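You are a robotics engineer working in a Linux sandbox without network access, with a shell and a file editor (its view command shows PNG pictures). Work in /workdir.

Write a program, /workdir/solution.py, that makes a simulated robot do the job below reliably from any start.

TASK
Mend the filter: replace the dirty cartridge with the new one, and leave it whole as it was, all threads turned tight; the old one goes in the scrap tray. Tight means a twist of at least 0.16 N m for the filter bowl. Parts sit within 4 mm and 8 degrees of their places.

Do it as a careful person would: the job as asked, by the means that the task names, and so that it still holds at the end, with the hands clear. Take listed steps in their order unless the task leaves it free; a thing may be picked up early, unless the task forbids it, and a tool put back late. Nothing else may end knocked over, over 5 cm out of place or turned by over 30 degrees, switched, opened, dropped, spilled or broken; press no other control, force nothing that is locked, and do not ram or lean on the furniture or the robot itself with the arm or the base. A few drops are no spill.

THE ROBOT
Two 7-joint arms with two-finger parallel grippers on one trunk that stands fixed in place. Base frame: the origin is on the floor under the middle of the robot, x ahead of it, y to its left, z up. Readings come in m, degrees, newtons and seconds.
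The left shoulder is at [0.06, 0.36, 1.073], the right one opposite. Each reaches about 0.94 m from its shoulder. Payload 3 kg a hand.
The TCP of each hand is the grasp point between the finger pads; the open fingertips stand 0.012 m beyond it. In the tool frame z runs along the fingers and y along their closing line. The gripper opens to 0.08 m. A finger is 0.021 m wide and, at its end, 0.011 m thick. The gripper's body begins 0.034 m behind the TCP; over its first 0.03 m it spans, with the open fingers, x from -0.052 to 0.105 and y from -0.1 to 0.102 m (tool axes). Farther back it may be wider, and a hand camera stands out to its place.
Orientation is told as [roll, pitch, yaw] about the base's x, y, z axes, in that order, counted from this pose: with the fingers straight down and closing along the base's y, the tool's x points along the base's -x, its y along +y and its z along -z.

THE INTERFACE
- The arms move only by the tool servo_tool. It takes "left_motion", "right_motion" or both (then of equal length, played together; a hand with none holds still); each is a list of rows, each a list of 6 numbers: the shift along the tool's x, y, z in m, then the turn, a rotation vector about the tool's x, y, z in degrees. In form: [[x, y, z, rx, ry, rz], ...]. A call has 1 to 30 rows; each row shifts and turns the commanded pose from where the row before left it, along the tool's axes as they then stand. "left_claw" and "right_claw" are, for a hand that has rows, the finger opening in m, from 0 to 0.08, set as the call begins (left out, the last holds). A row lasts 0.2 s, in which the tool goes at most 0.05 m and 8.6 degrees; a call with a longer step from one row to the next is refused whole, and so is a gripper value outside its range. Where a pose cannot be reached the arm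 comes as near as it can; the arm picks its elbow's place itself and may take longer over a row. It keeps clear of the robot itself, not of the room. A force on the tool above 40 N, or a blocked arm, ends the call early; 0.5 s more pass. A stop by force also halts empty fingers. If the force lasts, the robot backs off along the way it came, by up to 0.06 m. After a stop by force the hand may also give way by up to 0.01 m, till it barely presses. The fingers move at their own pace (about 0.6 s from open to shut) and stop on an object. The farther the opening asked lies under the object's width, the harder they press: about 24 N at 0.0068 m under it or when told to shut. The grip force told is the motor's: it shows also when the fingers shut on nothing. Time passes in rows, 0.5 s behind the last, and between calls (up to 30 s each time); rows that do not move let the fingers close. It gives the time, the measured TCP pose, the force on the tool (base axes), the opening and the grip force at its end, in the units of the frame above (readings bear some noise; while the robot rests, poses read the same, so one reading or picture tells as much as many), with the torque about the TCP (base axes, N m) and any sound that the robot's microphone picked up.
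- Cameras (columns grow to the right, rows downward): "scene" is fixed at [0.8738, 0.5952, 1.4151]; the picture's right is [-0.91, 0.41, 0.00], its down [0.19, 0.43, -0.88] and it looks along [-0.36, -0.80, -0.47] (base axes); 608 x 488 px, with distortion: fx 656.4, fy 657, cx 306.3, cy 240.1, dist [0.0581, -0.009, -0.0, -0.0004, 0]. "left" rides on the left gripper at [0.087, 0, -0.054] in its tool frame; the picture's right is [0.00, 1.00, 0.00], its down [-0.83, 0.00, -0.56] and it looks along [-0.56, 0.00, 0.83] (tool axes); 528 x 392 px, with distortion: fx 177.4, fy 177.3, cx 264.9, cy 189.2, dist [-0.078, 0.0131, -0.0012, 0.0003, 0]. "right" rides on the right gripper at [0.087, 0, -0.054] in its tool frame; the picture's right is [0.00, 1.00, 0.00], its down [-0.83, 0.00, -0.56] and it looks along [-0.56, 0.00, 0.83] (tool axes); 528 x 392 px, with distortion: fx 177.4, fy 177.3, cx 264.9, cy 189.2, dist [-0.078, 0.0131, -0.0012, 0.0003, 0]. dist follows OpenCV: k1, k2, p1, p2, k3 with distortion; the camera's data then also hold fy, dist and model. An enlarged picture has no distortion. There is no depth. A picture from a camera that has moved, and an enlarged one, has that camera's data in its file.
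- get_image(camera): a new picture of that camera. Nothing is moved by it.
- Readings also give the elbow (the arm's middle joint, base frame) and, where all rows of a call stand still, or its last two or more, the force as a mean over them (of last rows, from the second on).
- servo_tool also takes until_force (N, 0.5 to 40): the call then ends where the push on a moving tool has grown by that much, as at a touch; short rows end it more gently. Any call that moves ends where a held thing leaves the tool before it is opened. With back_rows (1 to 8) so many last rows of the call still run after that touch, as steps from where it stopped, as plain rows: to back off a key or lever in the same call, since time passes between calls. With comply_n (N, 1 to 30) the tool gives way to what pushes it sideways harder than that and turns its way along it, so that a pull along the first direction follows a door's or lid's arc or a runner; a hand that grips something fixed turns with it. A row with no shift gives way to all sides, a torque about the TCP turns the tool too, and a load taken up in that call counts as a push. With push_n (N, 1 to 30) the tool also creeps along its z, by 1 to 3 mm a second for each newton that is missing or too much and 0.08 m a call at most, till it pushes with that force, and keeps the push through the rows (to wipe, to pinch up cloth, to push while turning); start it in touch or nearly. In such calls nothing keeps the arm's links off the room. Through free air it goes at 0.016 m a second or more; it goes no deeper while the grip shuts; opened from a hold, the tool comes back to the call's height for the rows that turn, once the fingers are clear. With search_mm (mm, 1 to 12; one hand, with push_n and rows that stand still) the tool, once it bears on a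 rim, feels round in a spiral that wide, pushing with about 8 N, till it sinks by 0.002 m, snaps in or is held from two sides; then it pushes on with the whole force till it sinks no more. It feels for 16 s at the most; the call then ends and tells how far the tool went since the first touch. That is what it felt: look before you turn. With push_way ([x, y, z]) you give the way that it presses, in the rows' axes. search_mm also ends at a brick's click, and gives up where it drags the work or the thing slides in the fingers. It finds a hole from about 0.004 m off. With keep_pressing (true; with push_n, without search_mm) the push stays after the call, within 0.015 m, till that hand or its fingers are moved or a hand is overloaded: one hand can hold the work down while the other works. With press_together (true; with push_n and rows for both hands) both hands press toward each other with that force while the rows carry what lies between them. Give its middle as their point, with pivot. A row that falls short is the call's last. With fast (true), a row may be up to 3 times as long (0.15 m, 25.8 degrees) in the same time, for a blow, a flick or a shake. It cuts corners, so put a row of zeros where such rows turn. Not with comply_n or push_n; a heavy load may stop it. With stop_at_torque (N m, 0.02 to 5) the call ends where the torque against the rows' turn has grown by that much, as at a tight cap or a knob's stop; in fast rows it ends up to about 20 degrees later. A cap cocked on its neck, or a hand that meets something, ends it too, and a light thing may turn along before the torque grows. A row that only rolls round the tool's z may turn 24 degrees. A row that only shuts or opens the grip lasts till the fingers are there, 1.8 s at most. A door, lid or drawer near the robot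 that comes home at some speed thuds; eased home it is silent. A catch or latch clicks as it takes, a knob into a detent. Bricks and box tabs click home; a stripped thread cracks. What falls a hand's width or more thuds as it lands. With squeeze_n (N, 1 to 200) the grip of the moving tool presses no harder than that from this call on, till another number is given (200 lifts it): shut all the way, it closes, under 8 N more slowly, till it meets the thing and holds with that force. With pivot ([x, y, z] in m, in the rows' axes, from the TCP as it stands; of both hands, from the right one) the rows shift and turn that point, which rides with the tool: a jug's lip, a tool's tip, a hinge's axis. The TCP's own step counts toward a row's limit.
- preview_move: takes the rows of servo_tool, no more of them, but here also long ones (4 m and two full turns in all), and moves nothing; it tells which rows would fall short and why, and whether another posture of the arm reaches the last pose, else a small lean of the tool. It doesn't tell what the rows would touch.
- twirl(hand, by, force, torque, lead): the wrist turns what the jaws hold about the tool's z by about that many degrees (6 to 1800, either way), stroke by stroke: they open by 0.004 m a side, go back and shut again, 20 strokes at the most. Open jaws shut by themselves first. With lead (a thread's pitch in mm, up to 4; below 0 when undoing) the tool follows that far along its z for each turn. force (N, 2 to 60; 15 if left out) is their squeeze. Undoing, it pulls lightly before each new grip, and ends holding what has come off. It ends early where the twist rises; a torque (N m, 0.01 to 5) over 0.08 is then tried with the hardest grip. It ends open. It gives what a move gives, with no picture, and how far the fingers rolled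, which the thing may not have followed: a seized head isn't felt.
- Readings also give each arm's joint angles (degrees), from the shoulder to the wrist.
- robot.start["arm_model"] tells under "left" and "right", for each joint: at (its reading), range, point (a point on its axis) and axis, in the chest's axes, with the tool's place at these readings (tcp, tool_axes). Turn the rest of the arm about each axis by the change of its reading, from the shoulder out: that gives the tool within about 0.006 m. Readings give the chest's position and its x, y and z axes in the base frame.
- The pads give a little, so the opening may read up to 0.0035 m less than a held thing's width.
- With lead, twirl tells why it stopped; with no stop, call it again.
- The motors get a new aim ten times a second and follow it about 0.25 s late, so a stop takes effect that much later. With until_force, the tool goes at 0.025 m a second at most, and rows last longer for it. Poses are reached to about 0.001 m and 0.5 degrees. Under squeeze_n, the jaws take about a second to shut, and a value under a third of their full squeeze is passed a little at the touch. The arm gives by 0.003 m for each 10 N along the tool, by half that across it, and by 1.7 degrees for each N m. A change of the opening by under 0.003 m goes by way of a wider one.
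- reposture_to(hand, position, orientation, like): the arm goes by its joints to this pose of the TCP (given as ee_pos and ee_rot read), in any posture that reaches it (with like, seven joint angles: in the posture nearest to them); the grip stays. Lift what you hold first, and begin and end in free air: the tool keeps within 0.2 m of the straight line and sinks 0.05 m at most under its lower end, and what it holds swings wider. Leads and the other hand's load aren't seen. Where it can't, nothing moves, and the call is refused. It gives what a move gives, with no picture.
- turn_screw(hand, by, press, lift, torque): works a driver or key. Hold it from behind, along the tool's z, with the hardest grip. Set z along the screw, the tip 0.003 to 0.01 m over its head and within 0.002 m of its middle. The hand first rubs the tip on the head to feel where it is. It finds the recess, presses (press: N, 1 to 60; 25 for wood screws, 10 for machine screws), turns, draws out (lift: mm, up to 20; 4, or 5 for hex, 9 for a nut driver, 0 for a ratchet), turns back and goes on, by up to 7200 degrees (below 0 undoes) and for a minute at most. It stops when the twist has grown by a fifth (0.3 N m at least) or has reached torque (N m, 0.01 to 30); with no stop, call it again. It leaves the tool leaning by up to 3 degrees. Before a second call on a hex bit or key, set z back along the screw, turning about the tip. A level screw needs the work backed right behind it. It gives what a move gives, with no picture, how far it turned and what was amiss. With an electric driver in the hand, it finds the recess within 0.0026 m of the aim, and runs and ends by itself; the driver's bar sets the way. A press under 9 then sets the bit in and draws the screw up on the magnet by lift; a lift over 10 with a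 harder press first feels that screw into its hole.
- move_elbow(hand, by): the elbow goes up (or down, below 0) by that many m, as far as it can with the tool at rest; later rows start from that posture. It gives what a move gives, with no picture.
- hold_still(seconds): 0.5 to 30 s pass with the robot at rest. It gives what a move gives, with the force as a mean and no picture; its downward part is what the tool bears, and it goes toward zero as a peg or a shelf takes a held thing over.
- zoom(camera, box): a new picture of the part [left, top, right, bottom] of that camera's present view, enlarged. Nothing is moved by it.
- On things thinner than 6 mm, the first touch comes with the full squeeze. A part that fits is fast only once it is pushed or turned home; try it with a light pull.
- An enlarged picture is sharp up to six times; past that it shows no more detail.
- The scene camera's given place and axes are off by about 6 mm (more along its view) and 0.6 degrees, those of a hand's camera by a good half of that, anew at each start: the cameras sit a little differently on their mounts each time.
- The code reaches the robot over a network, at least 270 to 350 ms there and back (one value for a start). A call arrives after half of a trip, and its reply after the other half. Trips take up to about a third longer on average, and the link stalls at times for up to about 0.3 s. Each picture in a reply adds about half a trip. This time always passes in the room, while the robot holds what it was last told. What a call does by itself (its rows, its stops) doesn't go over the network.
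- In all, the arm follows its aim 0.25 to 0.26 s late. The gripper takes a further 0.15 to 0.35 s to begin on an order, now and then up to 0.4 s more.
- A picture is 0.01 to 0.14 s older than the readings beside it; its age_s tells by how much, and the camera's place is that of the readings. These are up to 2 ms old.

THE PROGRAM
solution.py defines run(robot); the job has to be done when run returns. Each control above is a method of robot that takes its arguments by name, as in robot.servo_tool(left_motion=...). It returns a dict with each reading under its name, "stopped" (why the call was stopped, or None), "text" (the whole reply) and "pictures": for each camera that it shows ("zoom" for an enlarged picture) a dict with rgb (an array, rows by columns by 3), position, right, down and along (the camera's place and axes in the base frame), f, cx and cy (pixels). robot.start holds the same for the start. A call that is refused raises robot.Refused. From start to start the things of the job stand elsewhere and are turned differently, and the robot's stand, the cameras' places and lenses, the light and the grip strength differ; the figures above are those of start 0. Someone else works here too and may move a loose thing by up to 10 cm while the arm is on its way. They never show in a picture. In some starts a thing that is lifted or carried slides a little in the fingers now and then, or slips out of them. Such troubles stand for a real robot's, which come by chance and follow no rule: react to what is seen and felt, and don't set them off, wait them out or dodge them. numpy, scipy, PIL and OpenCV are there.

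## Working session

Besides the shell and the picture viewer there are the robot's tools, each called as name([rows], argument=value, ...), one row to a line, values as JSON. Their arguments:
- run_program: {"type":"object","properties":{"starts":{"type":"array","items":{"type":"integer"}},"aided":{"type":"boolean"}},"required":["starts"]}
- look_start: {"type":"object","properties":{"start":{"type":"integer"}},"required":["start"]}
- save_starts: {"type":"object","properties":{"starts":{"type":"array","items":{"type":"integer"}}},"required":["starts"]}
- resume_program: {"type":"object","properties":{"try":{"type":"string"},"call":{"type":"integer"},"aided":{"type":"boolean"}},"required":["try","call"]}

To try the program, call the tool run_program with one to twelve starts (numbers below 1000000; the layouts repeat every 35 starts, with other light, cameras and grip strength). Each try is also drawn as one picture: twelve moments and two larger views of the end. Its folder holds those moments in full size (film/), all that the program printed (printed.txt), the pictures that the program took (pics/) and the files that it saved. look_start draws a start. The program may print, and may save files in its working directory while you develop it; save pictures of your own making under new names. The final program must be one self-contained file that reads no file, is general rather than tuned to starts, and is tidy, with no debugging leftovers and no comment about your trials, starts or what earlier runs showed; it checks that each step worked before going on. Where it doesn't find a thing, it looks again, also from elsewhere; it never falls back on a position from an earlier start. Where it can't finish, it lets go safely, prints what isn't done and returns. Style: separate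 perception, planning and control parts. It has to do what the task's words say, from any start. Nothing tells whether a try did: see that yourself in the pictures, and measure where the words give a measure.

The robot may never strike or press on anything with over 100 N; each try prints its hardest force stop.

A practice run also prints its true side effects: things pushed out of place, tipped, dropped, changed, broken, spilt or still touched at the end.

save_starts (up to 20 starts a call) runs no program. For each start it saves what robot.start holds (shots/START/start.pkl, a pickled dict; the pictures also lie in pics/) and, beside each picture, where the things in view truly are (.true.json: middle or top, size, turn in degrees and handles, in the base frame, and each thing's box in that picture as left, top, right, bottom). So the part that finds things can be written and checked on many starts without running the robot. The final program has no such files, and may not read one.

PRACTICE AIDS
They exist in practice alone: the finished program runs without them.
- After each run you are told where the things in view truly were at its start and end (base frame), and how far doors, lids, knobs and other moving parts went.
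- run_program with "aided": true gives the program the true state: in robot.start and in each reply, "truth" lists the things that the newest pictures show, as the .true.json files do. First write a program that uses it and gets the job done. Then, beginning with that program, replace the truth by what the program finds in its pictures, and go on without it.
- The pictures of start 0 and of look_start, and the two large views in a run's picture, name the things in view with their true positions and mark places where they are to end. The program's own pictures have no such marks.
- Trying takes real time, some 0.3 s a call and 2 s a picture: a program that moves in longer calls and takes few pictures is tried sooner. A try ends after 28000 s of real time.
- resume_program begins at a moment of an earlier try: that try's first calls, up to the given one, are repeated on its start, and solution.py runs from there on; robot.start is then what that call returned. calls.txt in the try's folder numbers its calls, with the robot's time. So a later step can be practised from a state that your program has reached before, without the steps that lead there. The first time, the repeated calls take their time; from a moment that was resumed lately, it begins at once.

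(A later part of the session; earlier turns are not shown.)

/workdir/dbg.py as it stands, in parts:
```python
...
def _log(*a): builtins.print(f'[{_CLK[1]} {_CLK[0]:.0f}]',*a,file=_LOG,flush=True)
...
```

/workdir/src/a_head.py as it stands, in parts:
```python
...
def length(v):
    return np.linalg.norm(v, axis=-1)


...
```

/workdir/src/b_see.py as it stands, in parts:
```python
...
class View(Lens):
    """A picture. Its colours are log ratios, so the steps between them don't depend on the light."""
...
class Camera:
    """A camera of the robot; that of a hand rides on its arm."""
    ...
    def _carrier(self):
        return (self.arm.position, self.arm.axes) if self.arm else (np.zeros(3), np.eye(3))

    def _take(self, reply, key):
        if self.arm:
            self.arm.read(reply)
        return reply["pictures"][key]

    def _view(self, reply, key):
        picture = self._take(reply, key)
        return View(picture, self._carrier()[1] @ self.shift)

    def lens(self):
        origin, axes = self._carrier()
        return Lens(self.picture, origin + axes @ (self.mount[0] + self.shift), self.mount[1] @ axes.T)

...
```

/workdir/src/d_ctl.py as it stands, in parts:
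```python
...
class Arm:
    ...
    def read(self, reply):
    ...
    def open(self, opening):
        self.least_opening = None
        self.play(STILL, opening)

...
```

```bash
        """Lowers the open hand from over a grasp to it."""
        self.arm.settle(hand.at(self.arm.position[2]))
        if self.arm.feel(hand.position[2] - self.arm.position[2], force=6, step=0.005):
            raise Setback("the hand met something on its way down")

    def close_on(self, part):
        self.arm.close_on(part.shape)
        grip = grip_on(part.shape, self.arm.pose, part.pose)
        self.held, self.grip = part, replace(grip, centre=grip.centre * [1, 0, 1])
        part.spin -= self.arm.pose.yaw

    def let_go(self, opening):
        part, self.held = self.held, None
        part.pose = self.arm.pose.to_base(self.grip)
        part.spin += self.arm.pose.yaw
        self.arm.open(opening)

    def take(self, part, grasp):
        """Goes down to a part, looks that it is between the fingers, and grips it."""
        self.lower_to(grasp)
        seen = self.camera.confirm(part.shape, part.pose, 0.008)
        if seen and length(seen.centre - part.pose.centre) > 0.002:
            grasp, part.pose = grasp.shifted((seen.centre - part.pose.centre) * [1, 1, 0]), seen
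        self.arm.settle(grasp)
        self.close_on(part)

    def pick(self, part):
        """Takes a part with the hand about upright, whether it stands or lies."""
        def plan():
            if part.pose.tilt < 45:
                hands = grasps_from_above(self.arm.side, part.shape, part.pose, part.grip_depth, self.foot[2])
            else:
                hands = grasps_across(self.arm.side, part.shape, part.pose, (0, 12, 22))
            return [self.first_reachable(self.scene(part).ranked(hands, part.opening, self.arm.pose.yaw))]

        self.take(part, *self.hover(part, plan))
        self.rise()

    def choose_place(self, spots, slack=0.0, yaw=None):
        yaw = self.arm.pose.yaw if yaw is None else yaw
        hands = placements(self.arm.side, self.held.shape, self.grip, spots, yaw, slack)
        return self.first_reachable(self.scene().ranked(hands, self.held.opening, yaw))

    def set_down(self, hand):
        """Lowers the held part from over a placement until it rests, and lets go."""
        part = self.held
        self.arm.move(hand.shifted(0.03 * UP))
        if not self.arm.feel(-0.042, force=4):
            raise Setback(f"nothing bore the {part.name}")
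        self.let_go(part.opening)
        self.rise()

    def expect(self, part, pose, reach=0.012):
        """Looks whether a part has come to rest as meant, and where it is if not."""
        part.pose = self.camera.confirm(part.shape, pose, reach)
        if not part.pose:
            part.pose = pose
            self.review([part])

    def put_aside(self):
        """Stands the held part on a free spot of the table."""
        part = self.held
        standing = self.arm.pose.to_base(self.grip).tilt < 45
        hand = self.choose_place(self.scene().free_spots(self.arm.position), slack=0 if standing else 90)
        self.travel(hand)
        self.set_down(hand)
        self.expect(part, part.pose)

    def align(self, hand, bottom):
        """Holds the part upright over the filter's axis with its lower end at a height."""
        part, spot = self.held, at_height(self.foot, bottom)
        for _ in range(5):
            if not self.check_grip():
                raise Setback(f"the {part.name} doesn't show plainly in the fingers")
            pose = self.arm.pose.to_base(self.grip)
            lower_end = pose.centre - part.shape.length / 2 * pose.axis
            if apart(lower_end, spot) < 0.001 and abs(lower_end[2] - bottom) < 0.004 and pose.tilt < 2:
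                return
            self.arm.settle(hand_for(part.shape, self.grip, spot, hand.yaw))
        if apart(lower_end, spot) > 0.003:
            raise Setback(f"the {part.name} won't line up with the filter")

    def lower_onto_filter(self, force):
        """Lowers the held part until it rests, and tells how far above its place that is."""
        over = self.arm.pose.to_base(self.grip).centre[2] - self.seat.centre[2]
        if not self.arm.feel(-over - 0.006, force, step=0.002):
            raise Setback(f"the {self.held.name} didn't come to rest on the filter")
        self.check_grip()
        return self.arm.pose.to_base(self.grip).centre[2] - self.seat.centre[2]

    def grip_bowl(self, yaw):
        """Takes hold of the bowl where it sits on the neck, ready for a stroke."""
        self.bowl.pose = Pose(at_height(self.foot, self.bowl.pose.centre[2]), UP)
        hand = upright(self.bowl.pose.centre + (BOWL.length / 2 - self.bowl.grip_depth) * UP, yaw)
        if length(self.arm.position - hand.position) > 0.005:
            self.travel(hand, self.bowl.opening)
            self.lower_to(hand)
        self.arm.settle(hand)
        self.close_on(self.bowl)

    # ---- the steps

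    def stand_up(self, part):
        """Turns a fallen part toward upright and lets it rock onto its end on a free spot."""
        def plan():
            scene = self.scene(part)
            spots = scene.free_spots(part.pose.centre)
            for move in righting_moves(scene, part.shape, part.pose, part.opening, spots)[:16]:
                if self.arm.can_follow(self.route(*move)):
                    return move
            raise Setback(f"the hand can't get at the fallen {part.name}")

        grasp, place = self.hover(part, plan)
        self.take(part, grasp)
        self.travel(place)
        self.set_down(place)
        self.review([part])

    def take_off_bowl(self):
        start = middle_yaw(self.arm.side, self.foot) - STROKE / 2
        for _ in range(MOST_STROKES):
            self.grip_bowl(start)
            self.thread = "loose"
            if self.arm.screw(-STROKE, PITCH, stop_at_torque=0.8):
                raise Failure("the bowl is seized")
            turned = self.arm.pose
            if not self.arm.feel(0.005, force=6, step=0.002):
                self.rise()
                self.put_aside()
                return
            self.arm.move(turned)
            self.let_go(0.068)
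        raise Failure("the bowl doesn't come off")

    def clear_bowl_away(self):
        self.pick(self.bowl)
        self.put_aside()

    def scrap_old(self):
        self.pick(self.old)
        for _ in range(4):
            hand = self.choose_place([self.tray.centre], slack=0 if self.old.pose.tilt < 45 else 90)
            self.travel(hand)
            expected, self.tray = self.tray, find_tray(self.camera.whole(), self.foot)
            if not self.tray:
                raise Setback("the tray is no longer where it was")
            if self.tray.whole and apart(self.tray.centre, expected.centre) < 0.012:
                break
        self.set_down(hand)
        self.expect(self.old, self.old.pose)

    def seat_new(self):
        self.pick(self.new)
        hand = self.choose_place([self.foot + (SEAT_HEIGHT - CARTRIDGE.length / 2) * UP])
        self.travel(hand)
        for _ in range(3):
            self.align(hand, self.foot[2] + PEG_HEIGHT + 0.008)
            if self.lower_onto_filter(force=7) < 0.010:
                self.let_go(self.new.opening)
                self.rise()
                self.expect(self.new, self.seat)
                return
            self.arm.move(self.arm.pose.shifted(0.015 * UP))
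        raise Setback("the new cartridge doesn't go over the peg")

    def put_on_bowl(self):
        self.pick(self.bowl)
        as_it_was = wrap(-self.bowl.spin)
        hand = self.choose_place([self.foot + (SEAT_HEIGHT - BOWL.length / 2) * UP], yaw=as_it_was)
        self.travel(hand)
        self.align(hand, self.seat.centre[2] + CARTRIDGE.length / 2 + 0.008)
        for _ in range(3):
            self.align(hand, self.foot[2] + PEG_HEIGHT - 0.004)
            if self.lower_onto_filter(force=5) < 0.0065:
                self.let_go(self.bowl.opening)
                self.rise()
                self.expect(self.bowl, self.bowl.pose)
                self.expect(self.new, self.seat)
                return
            self.arm.move(self.arm.pose.shifted(0.010 * UP))
        raise Setback("the bowl doesn't go over the neck")

    def tighten_bowl(self):
        start = middle_yaw(self.arm.side, self.foot) + STROKE / 2
        for _ in range(MOST_STROKES):
            self.grip_bowl(start)
            snug = self.arm.screw(STROKE, PITCH, stop_at_torque=0.15)
            tight = snug and self.draw_up()
            self.let_go(0.068)
            if tight:
                self.rise()
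                self.expect(self.bowl, self.seat)
                self.thread = "tight" if self.is_seated(self.bowl, rise=0.002) else "jammed"
                return
        self.thread = "jammed"

    def draw_up(self):
        """Turns the snug bowl on in small steps, and tells whether it got tight."""
        for _ in range(12):
            self.arm.screw(2.5, PITCH)
            if self.arm.steady_twist() >= TIGHT_TWIST:
                return True
        return False

    # ---- the order of the steps

    def next_step(self):
        """The step that is due by what has been seen, or None if none is."""
        for part in (self.bowl, self.new):
            if not part.pose:
                raise Failure(f"the {part.name} can't be found")
        old_inside = bool(self.old.pose and apart(self.old.pose.centre, self.foot) < 0.03)
        if self.old.pose and not self.tray:
            raise Failure("the scrap tray can't be found")
        if self.bowl_is_on():
            if not self.is_seated(self.new) or self.thread == "jammed":
                return self.take_off_bowl
        elif apart(self.bowl.pose.centre, self.foot) < 0.07 and self.bowl.pose.tilt < 45:
            return self.clear_bowl_away
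        elif self.bowl.pose.tilt >= 45:
            return lambda: self.stand_up(self.bowl)
        if old_inside or (self.old.pose and not self.is_scrapped()):
            return self.scrap_old
        if not self.is_seated(self.new):
            return self.seat_new if self.new.pose.tilt < 45 else lambda: self.stand_up(self.new)
        if not self.bowl_is_on():
            return self.put_on_bowl
        return None if self.thread == "tight" else self.tighten_bowl

    def make_safe(self):
        """Puts down what the hand holds, and takes it up out of the way."""
        if self.held and not self.arm.least_opening:
            self.held.pose, self.held = self.arm.pose.to_base(self.grip), None
        if self.held is self.bowl and self.arm.pose.to_base(self.grip).centre[2] < self.seat.centre[2] + 0.006 \
                and apart(self.arm.position, self.foot) < 0.01:
            self.let_go(self.bowl.opening)
        if self.held:
            self.rise()
            self.put_aside()
        elif self.arm.opening > 0.005:
            self.arm.open(min(self.arm.opening + 0.01, 0.08))
        self.rise()

    def work(self):
        self.find_filter()
        self.choose_arm()
        self.calibrate()
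        self.review([self.new])
        reviewed = False
        for _ in range(MOST_STEPS):
            try:
                step = self.next_step()
                if step:
                    reviewed = False
                    step()
                    continue
                if reviewed:
                    return
                self.review(self.parts)
                reviewed = True
            except Setback as setback:
                print(f"Setback: {setback}.")
                self.recover()
        raise Failure("too many setbacks")

    def recover(self):
        for _ in range(3):
            try:
                self.make_safe()
                self.review(self.parts)
                return
            except Setback as setback:
                print(f"Setback: {setback}.")
        raise Failure("the hand can't get clear")


def run(robot):
    job = Job(robot)
    try:
        job.work()
    except (Setback, Failure, robot.Refused) as trouble:
        print(f"Stopped: {trouble}.")
        if job.table:
            try:
                job.make_safe()
            except (Setback, robot.Refused) as further:
                print(f"Stopped: {further}.")
    undone = job.left_to_do()
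    print("Not done: " + "; ".join(undone) + "." if undone else "The filter is mended.")
E
cat > dbg.py <<'E'


# ---------------- debugging wrapper
import builtins, time, functools, pickle
_LOG=open('log.txt','w');_T={};_CLK=[0,0];_DATA=[]
def _log(*a): builtins.print(f'[{_CLK[1]} {_CLK[0]:.0f}]',*a,file=_LOG,flush=True)
def print(*a): _log('PRINT',*a); builtins.print(*a)
def _f(x):
    if isinstance(x,Pose): return f'P({(x.centre*1000).round(1)} tilt {x.tilt:.1f} hd {bearing(x.axis):.0f} s {x.support:.2f})'
    if isinstance(x,HandPose): return f'H({(x.position*1000).round(1)} yaw {x.yaw:.0f} lean {x.lean[:2].round(1)})'
    if isinstance(x,Shape): return 'CART' if x is CARTRIDGE else 'BOWL' if x is BOWL else 'FILT'
    if isinstance(x,Part): return x.name
    if isinstance(x,Tray): return f'Tray({x.centre.round(3)} {x.half.round(3)} {x.whole})'
    if isinstance(x,np.ndarray): return str(x.round(4)) if x.size<10 else 'arr'
    if isinstance(x,(list,tuple)): return '['+','.join(_f(y) for y in x[:4])+(f'..{len(x)}' if len(x)>4 else '')+']'
    if isinstance(x,(float,np.floating)): return f'{x:.4f}'
    if isinstance(x,(int,str,bool,np.bool_)) or x is None: return str(x)
    return type(x).__name__
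def _tr():
    return ' '.join(f"{n[:6]}{np.round(np.array(_T[n]['centre'])*1000).astype(int)}t{_T[n]['tilt']}y{_T[n]['yaw']:.0f}" for n in ('filter bowl','dirty cartridge','cartridge') if n in _T)
def _wrap(owner,name,pre=False,truth=False):
    fn=getattr(owner,name) if owner else globals()[name]
    @functools.wraps(fn)
    def w(*a,**k):
        args=' '.join(_f(x) for x in (a[1:] if owner else a))
        if pre:_log('>>',name,args,_tr() if truth else '')
        r=fn(*a,**k)
        if not pre:_log('  ',name,args,'->',_f(r),_tr() if truth else '', (_f(a[0].pose)+f' op {a[0].opening}') if owner is Arm else '')
        return r
    if owner:setattr(owner,name,w)
    else:globals()[name]=w
for _n in 'stand_up take_off_bowl clear_bowl_away scrap_old seat_new put_on_bowl tighten_bowl review make_safe calibrate put_aside'.split(): _wrap(Job,_n,True,True)
for _n in 'first_reachable lower_onto_filter search'.split(): _wrap(Job,_n)
for _n in 'settle feel close_on screw steady_twist'.split(): _wrap(Arm,_n)
_wrap(None,'match_near',truth=True)
for _n in 'camera_shift find_tray pleats_are_brown'.split(): _wrap(None,_n)
_wrap(Scene,'free_spots')
class _Spy:
    def __init__(s,r): s._r=r;s.start=r.start;s.Refused=r.Refused;s._note(r.start)
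    def _note(s,r):
        _CLK[0]=r.get('clock',_CLK[0])
        for t in r.get('truth',[]):
            if 'centre' in t:_T[t['name']]=t
    def __getattr__(s,n):
        def f(**k):
            r=getattr(s._r,n)(**k);_CLK[1]+=1;s._note(r)
            e=[l for l in r['text'].split('\n') if l and not l.startswith(('left_','right_','chest','clock')) and 'allow' not in l and 'as much as was asked' not in l and 'has an f' not in l and 'every row is in' not in l]
            if e and n not in('zoom','get_image'):_log('     TEXT',n,str(e)[:260])
            return r
        return f
_mn=match_near
def match_near(view,shape,expected,reach):
    r=_mn(view,shape,expected,reach)
    _DATA.append(dict(call=_CLK[1],pic=view._pic,shift=view._shift,shape=_f(shape),expected=(expected.centre,expected.axis),reach=reach,result=r and (r.centre,r.axis,r.support),truth={k:dict(v) for k,v in _T.items()}))
    return r
_vi=View.__init__
def _vinit(s,picture,shift=0.0): _vi(s,picture,shift);s._pic=picture;s._shift=shift
View.__init__=_vinit
_run=run;_JOB=[]
_ji=Job.__init__
def _jinit(s,r): _ji(s,r);_JOB.append(s)
Job.__init__=_jinit
def run(robot):
    try: _run(_Spy(robot))
    finally:
        _log('END',_tr());pickle.dump(_DATA,open('fits.pkl','wb'))
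        if _JOB and _JOB[0].table:
            t=_JOB[0].table;cv2.imwrite('tablemap.png',cv2.resize((t.bare*150+t.seen*80).astype(np.uint8)[::-1,::-1],None,fx=3,fy=3,interpolation=0))
E
cat > mk.sh <<'E'
#!/bin/sh
cd /workdir
cat src/*.py > sol.py
cat sol.py "$@" > solution.py
python -m pyflakes sol.py 2>/dev/null; python -c "import solution" ; rm -f log.txt
E
sed -i 's/^@dataclass\nclass Part/X/' src/e_job.py; python - <<'E'
s=open('/workdir/src/e_job.py').read()
s=s.replace("@dataclass\nclass Part:","@dataclass(eq=False)\nclass Part:")
s=s.replace("sightings.remove(max(sightings, key=lambda seen: length(seen[1] + seen[0] @ shift - centre)))","del sightings[np.argmax([length(place + axes @ shift - centre) for axes, place in sightings])]")
open('/workdir/src/e_job.py','w').write(s)
E
./mk.sh dbg.py; wc -l sol.py
```

```text
1319 sol.py
```

run_program(starts=[1], aided=true)

```text
start 1: the program crashed; ended at 14 s after 8 calls; force stops 0; side effects: none; picture: runs/012_start1/film.png
truly, at the start (base frame, m): cartridge middle [0.434, 0.1, 0.872], turned -12.0 degrees; filter bowl middle [0.64, -0.015, 0.91], turned -90.0 degrees; dirty cartridge middle [0.64, -0.015, 0.91], turned -90.0 degrees; scrap top [0.493, -0.054, 0.854], turned -20.0 degrees; blue t-shirt middle [0.532, 0.269, 0.876]; scrap tray middle [0.493, -0.054, 0.861], turned -20.0 degrees; cup pallet middle [0.75, 0.445, 0.875], turned -90.0 degrees
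truly, at the end (base frame, m): cartridge middle [0.434, 0.1, 0.872], turned -12.0 degrees; filter bowl middle [0.64, -0.015, 0.91], turned -90.0 degrees; dirty cartridge middle [0.64, -0.015, 0.91], turned -90.0 degrees; scrap top [0.493, -0.054, 0.854], turned -20.0 degrees; scrap tray middle [0.493, -0.054, 0.861], turned -20.0 degrees; blue t-shirt middle [0.532, 0.269, 0.876]
Traceback (most recent call last):
  File "solution.py", line 1383, in run
    try: _run(_Spy(robot))
         ~~~~^^^^^^^^^^^^^
  File "solution.py", line 1310, in run
    job.work()
    ~~~~~~~~^^
  File "solution.py", line 1276, in work
    self.choose_arm()
    ~~~~~~~~~~~~~~~^^
  File "solution.py", line 904, in choose_arm
    self.camera = Camera(self.robot, self.arm.side, self.arm)
                  ~~~~~~^^^^^^^^^^^^^^^^^^^^^^^^^^^^^^^^^^^^^
  File "solution.py", line 389, in __init__
    self.picture = self._take(robot.get_image(camera=name), name)
                   ~~~~~~~~~~^^^^^^^^^^^^^^^^^^^^^^^^^^^^^^^^^^^^
  File "solution.py", line 398, in _take
    self.arm.read(reply)
    ~~~~~~~~~~~~~^^^^^^^
  File "solution.py", line 720, in read
    self.position = np.array(reply[self.side + "_ee_pos"], float)
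                             ~~~~~^^^^^^^^^^^^^^^^^^^^^^^
KeyError: 'right_ee_pos'
```

```bash
cd /workdir && python - <<'E'
s=open('src/b_see.py').read()
s=s.replace('''self._take(robot.get_image(camera=name), name)''','''robot.get_image(camera=name)["pictures"][name]''')
s=s.replace('''    def _take(self, reply, key):
        if self.arm:
            self.arm.read(reply)
        return reply["pictures"][key]

    def _view(self, reply, key):
        picture = self._take(reply, key)
        return View(picture, self._carrier()[1] @ self.shift)
''','''    def _view(self, reply, key):
        return View(reply["pictures"][key], self._carrier()[1] @ self.shift)
''')
open('src/b_see.py','w').write(s)
s=open('dbg.py').read()
s=s.replace("_run=run;","""_cv=Camera._view
def _cview(s,reply,key):
    v=_cv(s,reply,key);d=length(v.eye-s.lens().eye)
    if d>0.0004:_log('     CREEP',round(d*1000,1))
    return v
Camera._view=_cview
_run=run;""")
open('dbg.py','w').write(s)
E
./mk.sh dbg.py; cat runs/012_start1/log.txt
```

```text
[3 0]    match_near View FILT P([639. -21. 923.] tilt 0.0 hd 0 s 0.68) [0.006 0.006 0.006] -> P([639.3 -20.2 922.6] tilt 0.3 hd 6 s 0.85) filter[640 -15 910]t0y-90 dirty [640 -15 910]t0y-90 cartri[434 100 872]t0y-12 
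[5 0]    match_near View CART P([429.3  93.8 884.6] tilt 0.0 hd 0 s 0.77) [0.006 0.006 0.006] -> P([430.6  94.9 883.1] tilt 0.3 hd 98 s 0.86) filter[640 -15 910]t0y-90 dirty [640 -15 910]t0y-90 cartri[434 100 872]t0y-12 
[5 0]    pleats_are_brown View P([430.6  94.9 883.1] tilt 0.3 hd 98 s 0.86) -> False  
[5 0]    search Camera new cartridge -> P([430.6  94.9 883.1] tilt 0.3 hd 98 s 0.86)  
[6 0]    find_tray View [ 0.6393 -0.0202  0.8626] -> Tray([ 0.494 -0.062  0.867] [0.05  0.063] True)  
[8 13] END filter[640 -15 910]t0y-90 dirty [640 -15 910]t0y-90 cartri[434 100 872]t0y-12
```

run_program(starts=[1], aided=true)

```text
start 1: the program ran to its end; ended at 427 s after 227 calls; force stops 0; side effects: none; picture: runs/013_start1/film.png
truly, at the start (base frame, m): cartridge middle [0.434, 0.1, 0.872], turned -12.0 degrees; filter bowl middle [0.64, -0.015, 0.91], turned -90.0 degrees; dirty cartridge middle [0.64, -0.015, 0.91], turned -90.0 degrees; scrap top [0.493, -0.054, 0.854], turned -20.0 degrees; blue t-shirt middle [0.532, 0.269, 0.876]; scrap tray middle [0.493, -0.054, 0.861], turned -20.0 degrees; cup pallet middle [0.75, 0.445, 0.875], turned -90.0 degrees
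truly, at the end (base frame, m): cartridge middle [0.641, -0.014, 0.91], turned -13.0 degrees; filter bowl middle [0.64, -0.015, 0.91], turned -117.0 degrees; dirty cartridge middle [0.49, -0.054, 0.876], turned 165.0 degrees; scrap top [0.493, -0.054, 0.854], turned -20.0 degrees; scrap tray middle [0.493, -0.054, 0.861], turned -20.0 degrees; blue t-shirt middle [0.532, 0.269, 0.876]
Setback: the bowl doesn't show plainly in the fingers.
The filter is mended.
```

```bash
cd /workdir && cat mk.sh && wc -l src/*.py dbg.py && cat src/a_head.py src/b_see.py
```

```text
#!/bin/sh
cd /workdir
cat src/*.py > sol.py
cat sol.py "$@" > solution.py
python -m pyflakes sol.py 2>/dev/null; python -c "import solution" ; rm -f log.txt
   79 src/a_head.py
  371 src/b_see.py
  246 src/c_plan.py
   94 src/d_ctl.py
  523 src/e_job.py
   74 dbg.py
 1387 total
"""Replace the filter's dirty cartridge with the new one.

The file has four parts: perception (pictures to poses), planning (poses to hand poses),
control (hand poses to robot calls) and the job, which strings them together and checks each step.
Lengths are in metres, angles in degrees, and places are in the robot's base frame.
"""
from collections import namedtuple
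from dataclasses import dataclass, replace
from itertools import product

import cv2
import numpy as np
from scipy import ndimage
from scipy.spatial.transform import Rotation

UP = np.array([0.0, 0.0, 1.0])
CORNERS = np.array(list(product((-1, 1), repeat=3)))


def dot(a, b):
    return np.sum(a * b, axis=-1)


def length(v):
    return np.linalg.norm(v, axis=-1)


def unit(v):
    return v / np.maximum(length(v), 1e-9)[..., None]


def apart(a, b):
    """Distance between places as seen from above."""
    return length((np.asarray(a) - b)[..., :2])


def at_height(place, z):
    return np.array([place[0], place[1], z])


def heading(degrees):
    """Level unit vectors at the given angles from the base's x."""
    angle = np.radians(degrees)
    return np.stack([np.cos(angle), np.sin(angle), np.zeros_like(angle)], axis=-1)


def bearing(v):
    return np.degrees(np.arctan2(v[1], v[0]))


def wrap(degrees):
    return (degrees + 180) % 360 - 180


def turn(vector):
    """The matrix of a rotation vector."""
    return Rotation.from_rotvec(vector, degrees=True).as_matrix()


def swing(a, b):
    """The rotation vector of the shortest turn from one direction to another."""
    normal = np.cross(a, b)
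    return unit(normal) * np.degrees(np.arctan2(length(normal), a @ b))


def lattice(middle, reach, step):
    """Evenly spaced points in a box about a middle, indexed by x, y and z."""
    ticks = [np.arange(-round(half / step), round(half / step) + 1) * step for half in reach]
    return middle + np.stack(np.meshgrid(*ticks, indexing="ij"), axis=-1)


class Setback(Exception):
    """A step didn't work out. The job looks again and goes on from what it sees."""


class Failure(Exception):
    """The job can't go on."""


# ======================================================================================
# Perception
# ======================================================================================

# An edge of a round part at which `colour` ends. A rim lies at one height along the axis, between
# a flat face (1 or -1: the way it looks along the axis) and a wall (1: outer wall, -1: bore).
# An edge with face 0 is the side line of a wall and runs over several heights.
Edge = namedtuple("Edge", "colour radius height face wall bore_depth face_hidden", defaults=(1, 0.0, False))

# A round part. `bands` are the heights of its rings of `colour`, and `least_support` is the share
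# of its outline that a picture must bear out for the part to count as seen.
Shape = namedtuple("Shape", "radius length colour bands edges clear least_support")

CARTRIDGE = Shape(
    radius=0.01545, length=0.044, colour="blue", bands=(-0.020, 0.020), clear=False, least_support=0.65,
    edges=[edge for end in (1, -1) for edge in (
        Edge("blue", 0.01545, 0.022 * end, end),
        Edge("blue", 0.01545, 0.0175 * end, -end, face_hidden=True),
        Edge("blue", 0.0081, 0.022 * end, end, wall=-1, bore_depth=0.004))])
BOWL = Shape(
    radius=0.026, length=0.060, colour="dark", bands=(-0.024,), clear=True, least_support=0.55,
    edges=[Edge("dark", 0.026, -0.030, -1),
           Edge("dark", 0.026, -0.0174, 1),
           Edge("dark", 0.0221, -0.030, -1, wall=-1, bore_depth=0.0126),
           Edge("dark", 0.0221, -0.0174, 1, wall=-1, bore_depth=0.0126),
           Edge("tint", 0.0242, 0.027, 1),
           Edge("tint", 0.0245, np.linspace(-0.010, 0.024, 8), 0)])
CLOSED_FILTER = BOWL._replace(clear=False, least_support=0.62,
                              edges=CARTRIDGE.edges + [edge for edge in BOWL.edges if edge.wall > 0])

SEAT_HEIGHT = 0.060    # middle of the seated cartridge, and of the tight bowl, over the table
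PEG_HEIGHT = 0.054     # top of the peg that the cartridge slips over
TRAY_HEIGHT = 0.022
TRAY_FLOOR = 0.004
EDGE_CONTRAST = {"blue": 0.35, "dark": 0.45, "tint": 0.08}

Tray = namedtuple("Tray", "centre axes half whole")


@dataclass(frozen=True)
class Pose:
    """Middle and axis of a round part, and the share of its outline that a picture bore out."""
    centre: np.ndarray
    axis: np.ndarray
    support: float = 0.0

    @property
    def tilt(self):
        return length(swing(self.axis, UP))

    def extent(self, shape):
        """Half the size of the part along the base's axes."""
        return shape.length / 2 * abs(self.axis) + shape.radius * np.sqrt(np.maximum(1 - self.axis ** 2, 0))


class Lens:
    """Where points appear in a camera's picture."""

    def __init__(self, picture, eye, axes):
        self.eye, self.axes = eye, axes
        self.focal = np.array([picture["f"], picture.get("fy", picture["f"])])
        self.middle = np.array([picture["cx"], picture["cy"]])
        self.dist = np.asarray(picture.get("dist", np.zeros(5)), float)
        self.size = np.array(picture["rgb"].shape[1::-1])

    def pixels(self, points):
        local = (points - self.eye) @ self.axes.T
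        depth = np.maximum(local[..., 2], 1e-4)
        x, y = local[..., 0] / depth, local[..., 1] / depth
        k1, k2, p1, p2, k3 = self.dist
        r2 = np.minimum(x * x + y * y, 4.0)
        gain = 1 + r2 * (k1 + r2 * (k2 + r2 * k3))
        bent = np.stack([x * gain + 2 * p1 * x * y + p2 * (r2 + 2 * x * x),
                         y * gain + 2 * p2 * x * y + p1 * (r2 + 2 * y * y)], axis=-1)
        return bent * self.focal + self.middle

    def pixel_size(self, point):
        return length(point - self.eye) / self.focal[0]


def picture_axes(picture):
    return np.array([picture[key] for key in ("right", "down", "along")], float)


class View(Lens):
    """A picture. Its colours are log ratios, so the steps between them don't depend on the light."""

    def __init__(self, picture, shift=0.0):
        super().__init__(picture, np.asarray(picture["position"], float) + shift, picture_axes(picture))
        smooth = cv2.GaussianBlur(np.asarray(picture["rgb"], np.float32), (0, 0), 0.7)
        self.layers = cv2.split(smooth)
        red, green, blue = cv2.split(np.log(smooth + 12))
        self.colours = {"blue": blue - (red + green) / 2, "red": red - (green + blue) / 2,
                        "tint": green - red, "dark": -(red + green + blue) / 3}

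    def sample(self, image, points):
        """The values of an image where the points appear; NaN outside it."""
        pixels = self.pixels(points)
        return ndimage.map_coordinates(image, [pixels[..., 1], pixels[..., 0]], order=1, cval=np.nan)

    def step(self, image, points, normals, gap):
        return self.sample(image, points - gap * normals) - self.sample(image, points + gap * normals)

    def colour_drop(self, colour, points, normals, gap):
        """How much a colour falls across edge points; 1 is a plain edge."""
        return self.step(self.colours[colour], points, normals, gap) / EDGE_CONTRAST[colour]


def outline(shape, eye, centres, axes, spokes):
    """For each edge of a shape in many poses: colour, points, outward normals and which points show."""
    centre, axis = centres[:, None], axes[:, None]
    toward = eye - centre - dot(eye - centre, axis)[..., None] * axis
    front = unit(toward)
    flank = np.cross(axis, front)
    for edge in shape.edges:
        if edge.face:
            angle, height = (np.arange(spokes)[None] + 0.5) * 2 * np.pi / spokes, edge.height
        else:
            grazing = np.arccos(edge.radius / np.maximum(length(toward), edge.radius))
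            angle, height = grazing * np.repeat([1, -1], len(edge.height)), np.tile(edge.height, 2)[:, None]
        radial = np.cos(angle)[..., None] * front + np.sin(angle)[..., None] * flank
        points = centre + height * axis + edge.radius * radial
        ray = unit(eye - points)
        rise = dot(ray, axis)
        wall_shows, face_shows = edge.wall * dot(ray, radial) > 0, edge.face * rise > 0
        if not edge.face:
            shows = np.ones_like(wall_shows)
        elif edge.wall < 0:
            run = (ray - rise[..., None] * axis) / np.where(abs(rise) < 1e-3, 1e-3, rise)[..., None]
            far_end = edge.radius * radial - edge.face * edge.bore_depth * run
            shows = (length(far_end) < edge.radius - 0.001) & (face_shows | shape.clear)
        else:
            shows = (wall_shows & ~face_shows) if edge.face_hidden else (wall_shows != face_shows)
        normals = unit(np.cross(np.cross(axis, radial) if edge.face else axis, ray))
        normals *= np.sign(dot(normals, edge.wall * radial + edge.face * axis))[..., None]
        yield edge.colour, points, normals, shows


def band_cover(view, shape, centres, axis):
    """How well narrow patches of the shape's colour cover its bands, for many places."""
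    span = int(np.clip(0.025 / view.pixel_size(centres.mean(axis=0)), 5, 201)) | 1
    patches = cv2.morphologyEx(view.colours[shape.colour], cv2.MORPH_TOPHAT, np.ones((span, span), np.uint8))
    patches = np.minimum(patches, 1.5 * EDGE_CONTRAST[shape.colour])
    ring = heading(np.arange(0, 360, 45))[:, :2] @ np.linalg.svd(axis[None])[2][1:] * (shape.radius - 0.002)
    return sum(np.nan_to_num(view.sample(patches, centres + height * axis + spoke))
               for height in shape.bands for spoke in ring)


def best_guesses(view, shape, stances, count, spacing):
    """The distinct poses whose outlines match a picture best. A stance is an axis with many places."""
    centres, axes = [], []
    for axis, places in stances:
        places = places.reshape(-1, 3)
        likely = np.argsort(-band_cover(view, shape, places, axis))[:max(400, len(places) // 50)]
        centres.append(places[likely])
        axes.append(np.tile(axis, (len(likely), 1)))
    centres, axes = np.vstack(centres), np.vstack(axes)
    matched, shown = 0, 0
    for colour, points, normals, shows in outline(shape, view.eye, centres, axes, 16):
        drop = np.nan_to_num(view.colour_drop(colour, points, normals, 0.002))
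        matched += np.sum(np.clip(drop, -1, 1) * shows, axis=1)
        shown += np.sum(shows, axis=1)
    score, guesses = matched / shown, []
    while len(guesses) < count and score.max() > 0.25:
        best = score.argmax()
        guesses.append(Pose(centres[best], axes[best], score[best]))
        aside = length(np.cross(centres - centres[best], unit(centres[best] - view.eye)))
        score[(aside < spacing) & (dot(axes, axes[best]) > 0.7)] = 0
    return guesses


def nearest_edges(view, colour, points, normals, window, gap):
    """How far along its normal each outline point is from a fitting edge, and how plain that edge is."""
    shifts = np.linspace(-window, window, 41)
    normals = normals[:, None]
    probes = points[:, None] + shifts[:, None] * normals
    drop = view.colour_drop(colour, probes, normals, 2 * gap)
    change = np.nan_to_num(sum(view.step(layer, probes, normals, gap) ** 2 for layer in view.layers))
    peaks = np.clip(np.nan_to_num(drop), 0, 1) * (change >= ndimage.maximum_filter1d(change, 9, axis=1))
    best = np.argmax(np.minimum(peaks, 0.6) * (1 - 0.6 * abs(shifts / window)), axis=1)
    strength = peaks[np.arange(len(best)), best]
    return shifts[best], np.where(strength > 0.3, strength, 0)


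def fit_pose(view, shape, guess):
    """Moves a guessed pose until its outline lies on the picture's edges."""
    pixel = view.pixel_size(guess.centre)
    gap, noise = max(0.0003, pixel), max(0.0003, 0.7 * pixel)
    tilt_axes = np.linalg.svd(guess.axis[None])[2][1:]
    prior = np.array([0.03] * 3 + [np.radians(5)] * 2) ** -2.0
    state, pose = np.zeros(5), guess
    for window in np.geomspace(0.004, 2.5 * noise, 7):
        rows, misses, weights = [], [], []
        for colour, points, normals, shows in outline(shape, view.eye, pose.centre[None], pose.axis[None], 48):
            points, normals = points[shows], normals[shows]
            miss, strength = nearest_edges(view, colour, points, normals, window, gap)
            rows.append(np.hstack([normals, np.cross(points - pose.centre, normals) @ tilt_axes.T]))
            misses.append(miss)
            weights.append(strength * (0.3 if colour == "tint" else 1.0))
        rows, misses, weights = np.vstack(rows), np.concatenate(misses), np.concatenate(weights)
        step = np.zeros(5)
        for scale in np.maximum(window / np.arange(1, 5), noise):
            trust = weights / (1 + ((misses - rows @ step) / scale) ** 2) ** 2 / (3 * noise) ** 2
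            step = np.linalg.solve(rows.T * trust @ rows + np.diag(prior), rows.T * trust @ misses - prior * state)
        state += step
        pose = Pose(guess.centre + state[:3], turn(np.degrees(state[3:] @ tilt_axes)) @ guess.axis,
                    np.mean((weights > 0) & (abs(misses - rows @ step) < 2 * noise)))
    return pose


def match_near(view, shape, expected, reach):
    """The part's pose within a box about the expected one, or None."""
    places = lattice(expected.centre, reach, 0.002)
    first, second = 8 * np.linalg.svd(expected.axis[None])[2][1:]
    stances = [(turn(tilt) @ expected.axis, places) for tilt in (0 * first, first, -first, second, -second)]
    fits = [fit_pose(view, shape, guess) for guess in best_guesses(view, shape, stances, 4, 0.0025)]
    best = max(fits, key=lambda pose: pose.support, default=None)
    if best is None or best.support < shape.least_support:
        return None
    return replace(best, axis=-best.axis) if shape is CARTRIDGE and best.axis[2] < 0 else best


def resting_stances(shape, foot, fallen):
    """The ways a part may stand, or else lie, on the table and on the filter whose foot is given."""
    if not fallen:
        axes = [UP]
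    elif shape is CARTRIDGE:
        axes = heading(np.arange(0, 180, 15))
    else:
        axes = [-UP, *heading(np.arange(0, 360, 15))]
    floors = [lattice(foot, (0.32, 0.32, 0), 0.003), lattice(foot + 0.04 * UP, (0.045, 0.045, 0.012), 0.003)]
    return [(axis, floor + Pose(foot, axis).extent(shape)[2] * UP) for axis in axes for floor in floors]


def pleats_are_brown(view, pose):
    """Whether a cartridge is the dirty one; None where its pleats don't show."""
    toward = unit(view.eye - pose.centre)
    end = pose.axis if toward @ pose.axis > 0 else -pose.axis
    if toward @ end > 0.96:
        return None
    front = unit(toward - (toward @ end) * end)
    spokes = heading(np.linspace(-45, 45, 9))[:, None, :2] @ np.array([front, np.cross(end, front)])
    pleats = pose.centre + 0.0145 * spokes + np.linspace(-0.012, 0.008, 6)[:, None] * end
    red, dark = view.colours["red"], view.colours["dark"]
    neutral = np.median(red[dark <= np.percentile(dark, 15)])
    return bool(np.median(np.nan_to_num(view.sample(red, pleats))) - min(neutral, 0.2) > 0.24)


def find_tray(view, foot):
    """The largest red rectangle on the table, or None."""
    cells = lattice(foot + TRAY_HEIGHT * UP, (0.4, 0.4, 0), 0.002)[:, :, 0]
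    red = view.sample(view.colours["red"], cells)
    labels, count = ndimage.label(np.nan_to_num(red) > 0.5)
    if not count:
        return None
    blob = labels == np.bincount(labels.ravel())[1:].argmax() + 1
    middle, size, angle = cv2.minAreaRect(np.float32(cells[blob][:, :2] * 1000))
    half = np.array(size) / 2000
    if half.min() < 0.02:
        return None
    cut = np.isnan(red[ndimage.binary_dilation(blob, iterations=2)]).any()
    return Tray(at_height(np.array(middle) / 1000, foot[2] + TRAY_FLOOR), heading(np.array([angle, angle + 90])),
                half, whole=not cut and half.min() > 0.035)


class TableMap:
    """Which parts of the table about the filter have been seen bare."""
    CELL = 0.004

    def __init__(self, foot):
        self.foot = foot
        self.cells = lattice(foot, (0.32, 0.32, 0), self.CELL)[:, :, 0]
        self.seen = np.zeros(self.cells.shape[:2], bool)
        self.bare = self.seen.copy()

    def add(self, view, rows):
        """Takes in the first so many rows of a picture."""
        blue, red, dark = (view.sample(view.colours[name][:rows], self.cells) for name in ("blue", "red", "dark"))
        seen = np.isfinite(dark)
        near = seen & (apart(self.cells, self.foot) < 0.15)
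        if near.any():
            blue, red, dark = (np.nan_to_num(layer - np.median(layer[near])) for layer in (blue, red, dark))
            smooth = np.hypot(*np.gradient(dark)) < 0.08
            self.bare |= seen & smooth & (abs(blue) < 0.08) & (abs(red) < 0.08) & (dark < 0.4)
            self.seen |= seen

    def room(self):
        """For each cell, the distance to the nearest one that isn't known to be bare."""
        return ndimage.distance_transform_edt(np.pad(self.bare, 1))[1:-1, 1:-1] * self.CELL

    def clutter(self):
        return self.cells[::2, ::2][(self.seen & ~self.bare)[::2, ::2]]


def camera_shift(sightings):
    """The hand camera's error of place (tool axes) and the true place of a thing that it saw from
    several sides, with the worst miss. A sighting is the tool's axes and where the thing appeared."""
    rows = np.vstack([np.hstack([-axes, np.eye(3)]) for axes, _ in sightings] + [0.05 * np.eye(3, 6)])
    seen = np.concatenate([place for _, place in sightings] + [np.zeros(3)])
    answer = np.linalg.lstsq(rows, seen, rcond=None)[0]
    return answer[:3], answer[3:], abs(rows @ answer - seen)[:-3].max()


class Camera:
    """A camera of the robot; that of a hand rides on its arm."""

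    def __init__(self, robot, name, arm=None):
        self.robot, self.name, self.arm = robot, name, arm
        self.shift = np.zeros(3)
        self.picture = robot.get_image(camera=name)["pictures"][name]
        origin, axes = self._carrier()
        self.mount = (self.picture["position"] - origin) @ axes, picture_axes(self.picture) @ axes

    def _carrier(self):
        return (self.arm.position, self.arm.axes) if self.arm else (np.zeros(3), np.eye(3))

    def _view(self, reply, key):
        return View(reply["pictures"][key], self._carrier()[1] @ self.shift)

    def lens(self):
        origin, axes = self._carrier()
        return Lens(self.picture, origin + axes @ (self.mount[0] + self.shift), self.mount[1] @ axes.T)

    def clear_rows(self):
        """How many rows of the picture are clear of the fingers."""
        lens = self.lens()
        if not self.arm:
            return int(lens.size[1])
        return int(lens.pixels(self.arm.position + self.arm.axes @ [0.016, 0, 0.016])[1])

    def whole(self):
        return self._view(self.robot.get_image(camera=self.name), self.name)

    def zoom(self, low, high):
        return self._view(self.robot.zoom(camera=self.name, box=[int(v) for v in (*low, *high)]), "zoom")

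    def sweep(self):
        """Pictures that are sharp enough to search, and together cover what the camera sees."""
        if not self.arm:
            yield self.whole()
            return
        width, rows = self.lens().size[0], self.clear_rows()
        for left in (0.03, 0.40):
            yield self.zoom((left * width, 0), ((left + 0.57) * width, rows))

    def close_up(self, shape, expected, reach):
        """An enlarged picture of where a part may be, or None if that is out of sight."""
        lens = self.lens()
        corners = lens.pixels(expected.centre + CORNERS * (expected.extent(shape) + reach))
        low, high = np.maximum(corners.min(axis=0), 0), np.minimum(corners.max(axis=0), lens.size)
        return self.zoom(low, high) if np.all(high - low > 12) else None

    def confirm(self, shape, expected, reach):
        """The part's pose if it is within reach of the expected one, else None."""
        reach = np.broadcast_to(reach, 3)
        view = self.close_up(shape, expected, reach)
        return view and match_near(view, shape, expected, reach)

    def search(self, shape, stance_sets):
        """Yields the poses of things of a shape, each with a close-up, trying the sets of stances in turn."""
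        views = list(self.sweep())
        for stances in stance_sets:
            guesses = [guess for view in views for guess in best_guesses(view, shape, stances, 4, shape.radius)]
            for guess in sorted(guesses, key=lambda pose: -pose.support)[:6]:
                reach = np.full(3, 0.006)
                view = self.close_up(shape, guess, reach)
                pose = view and match_near(view, shape, guess, reach)
                if pose:
                    yield pose, view
```

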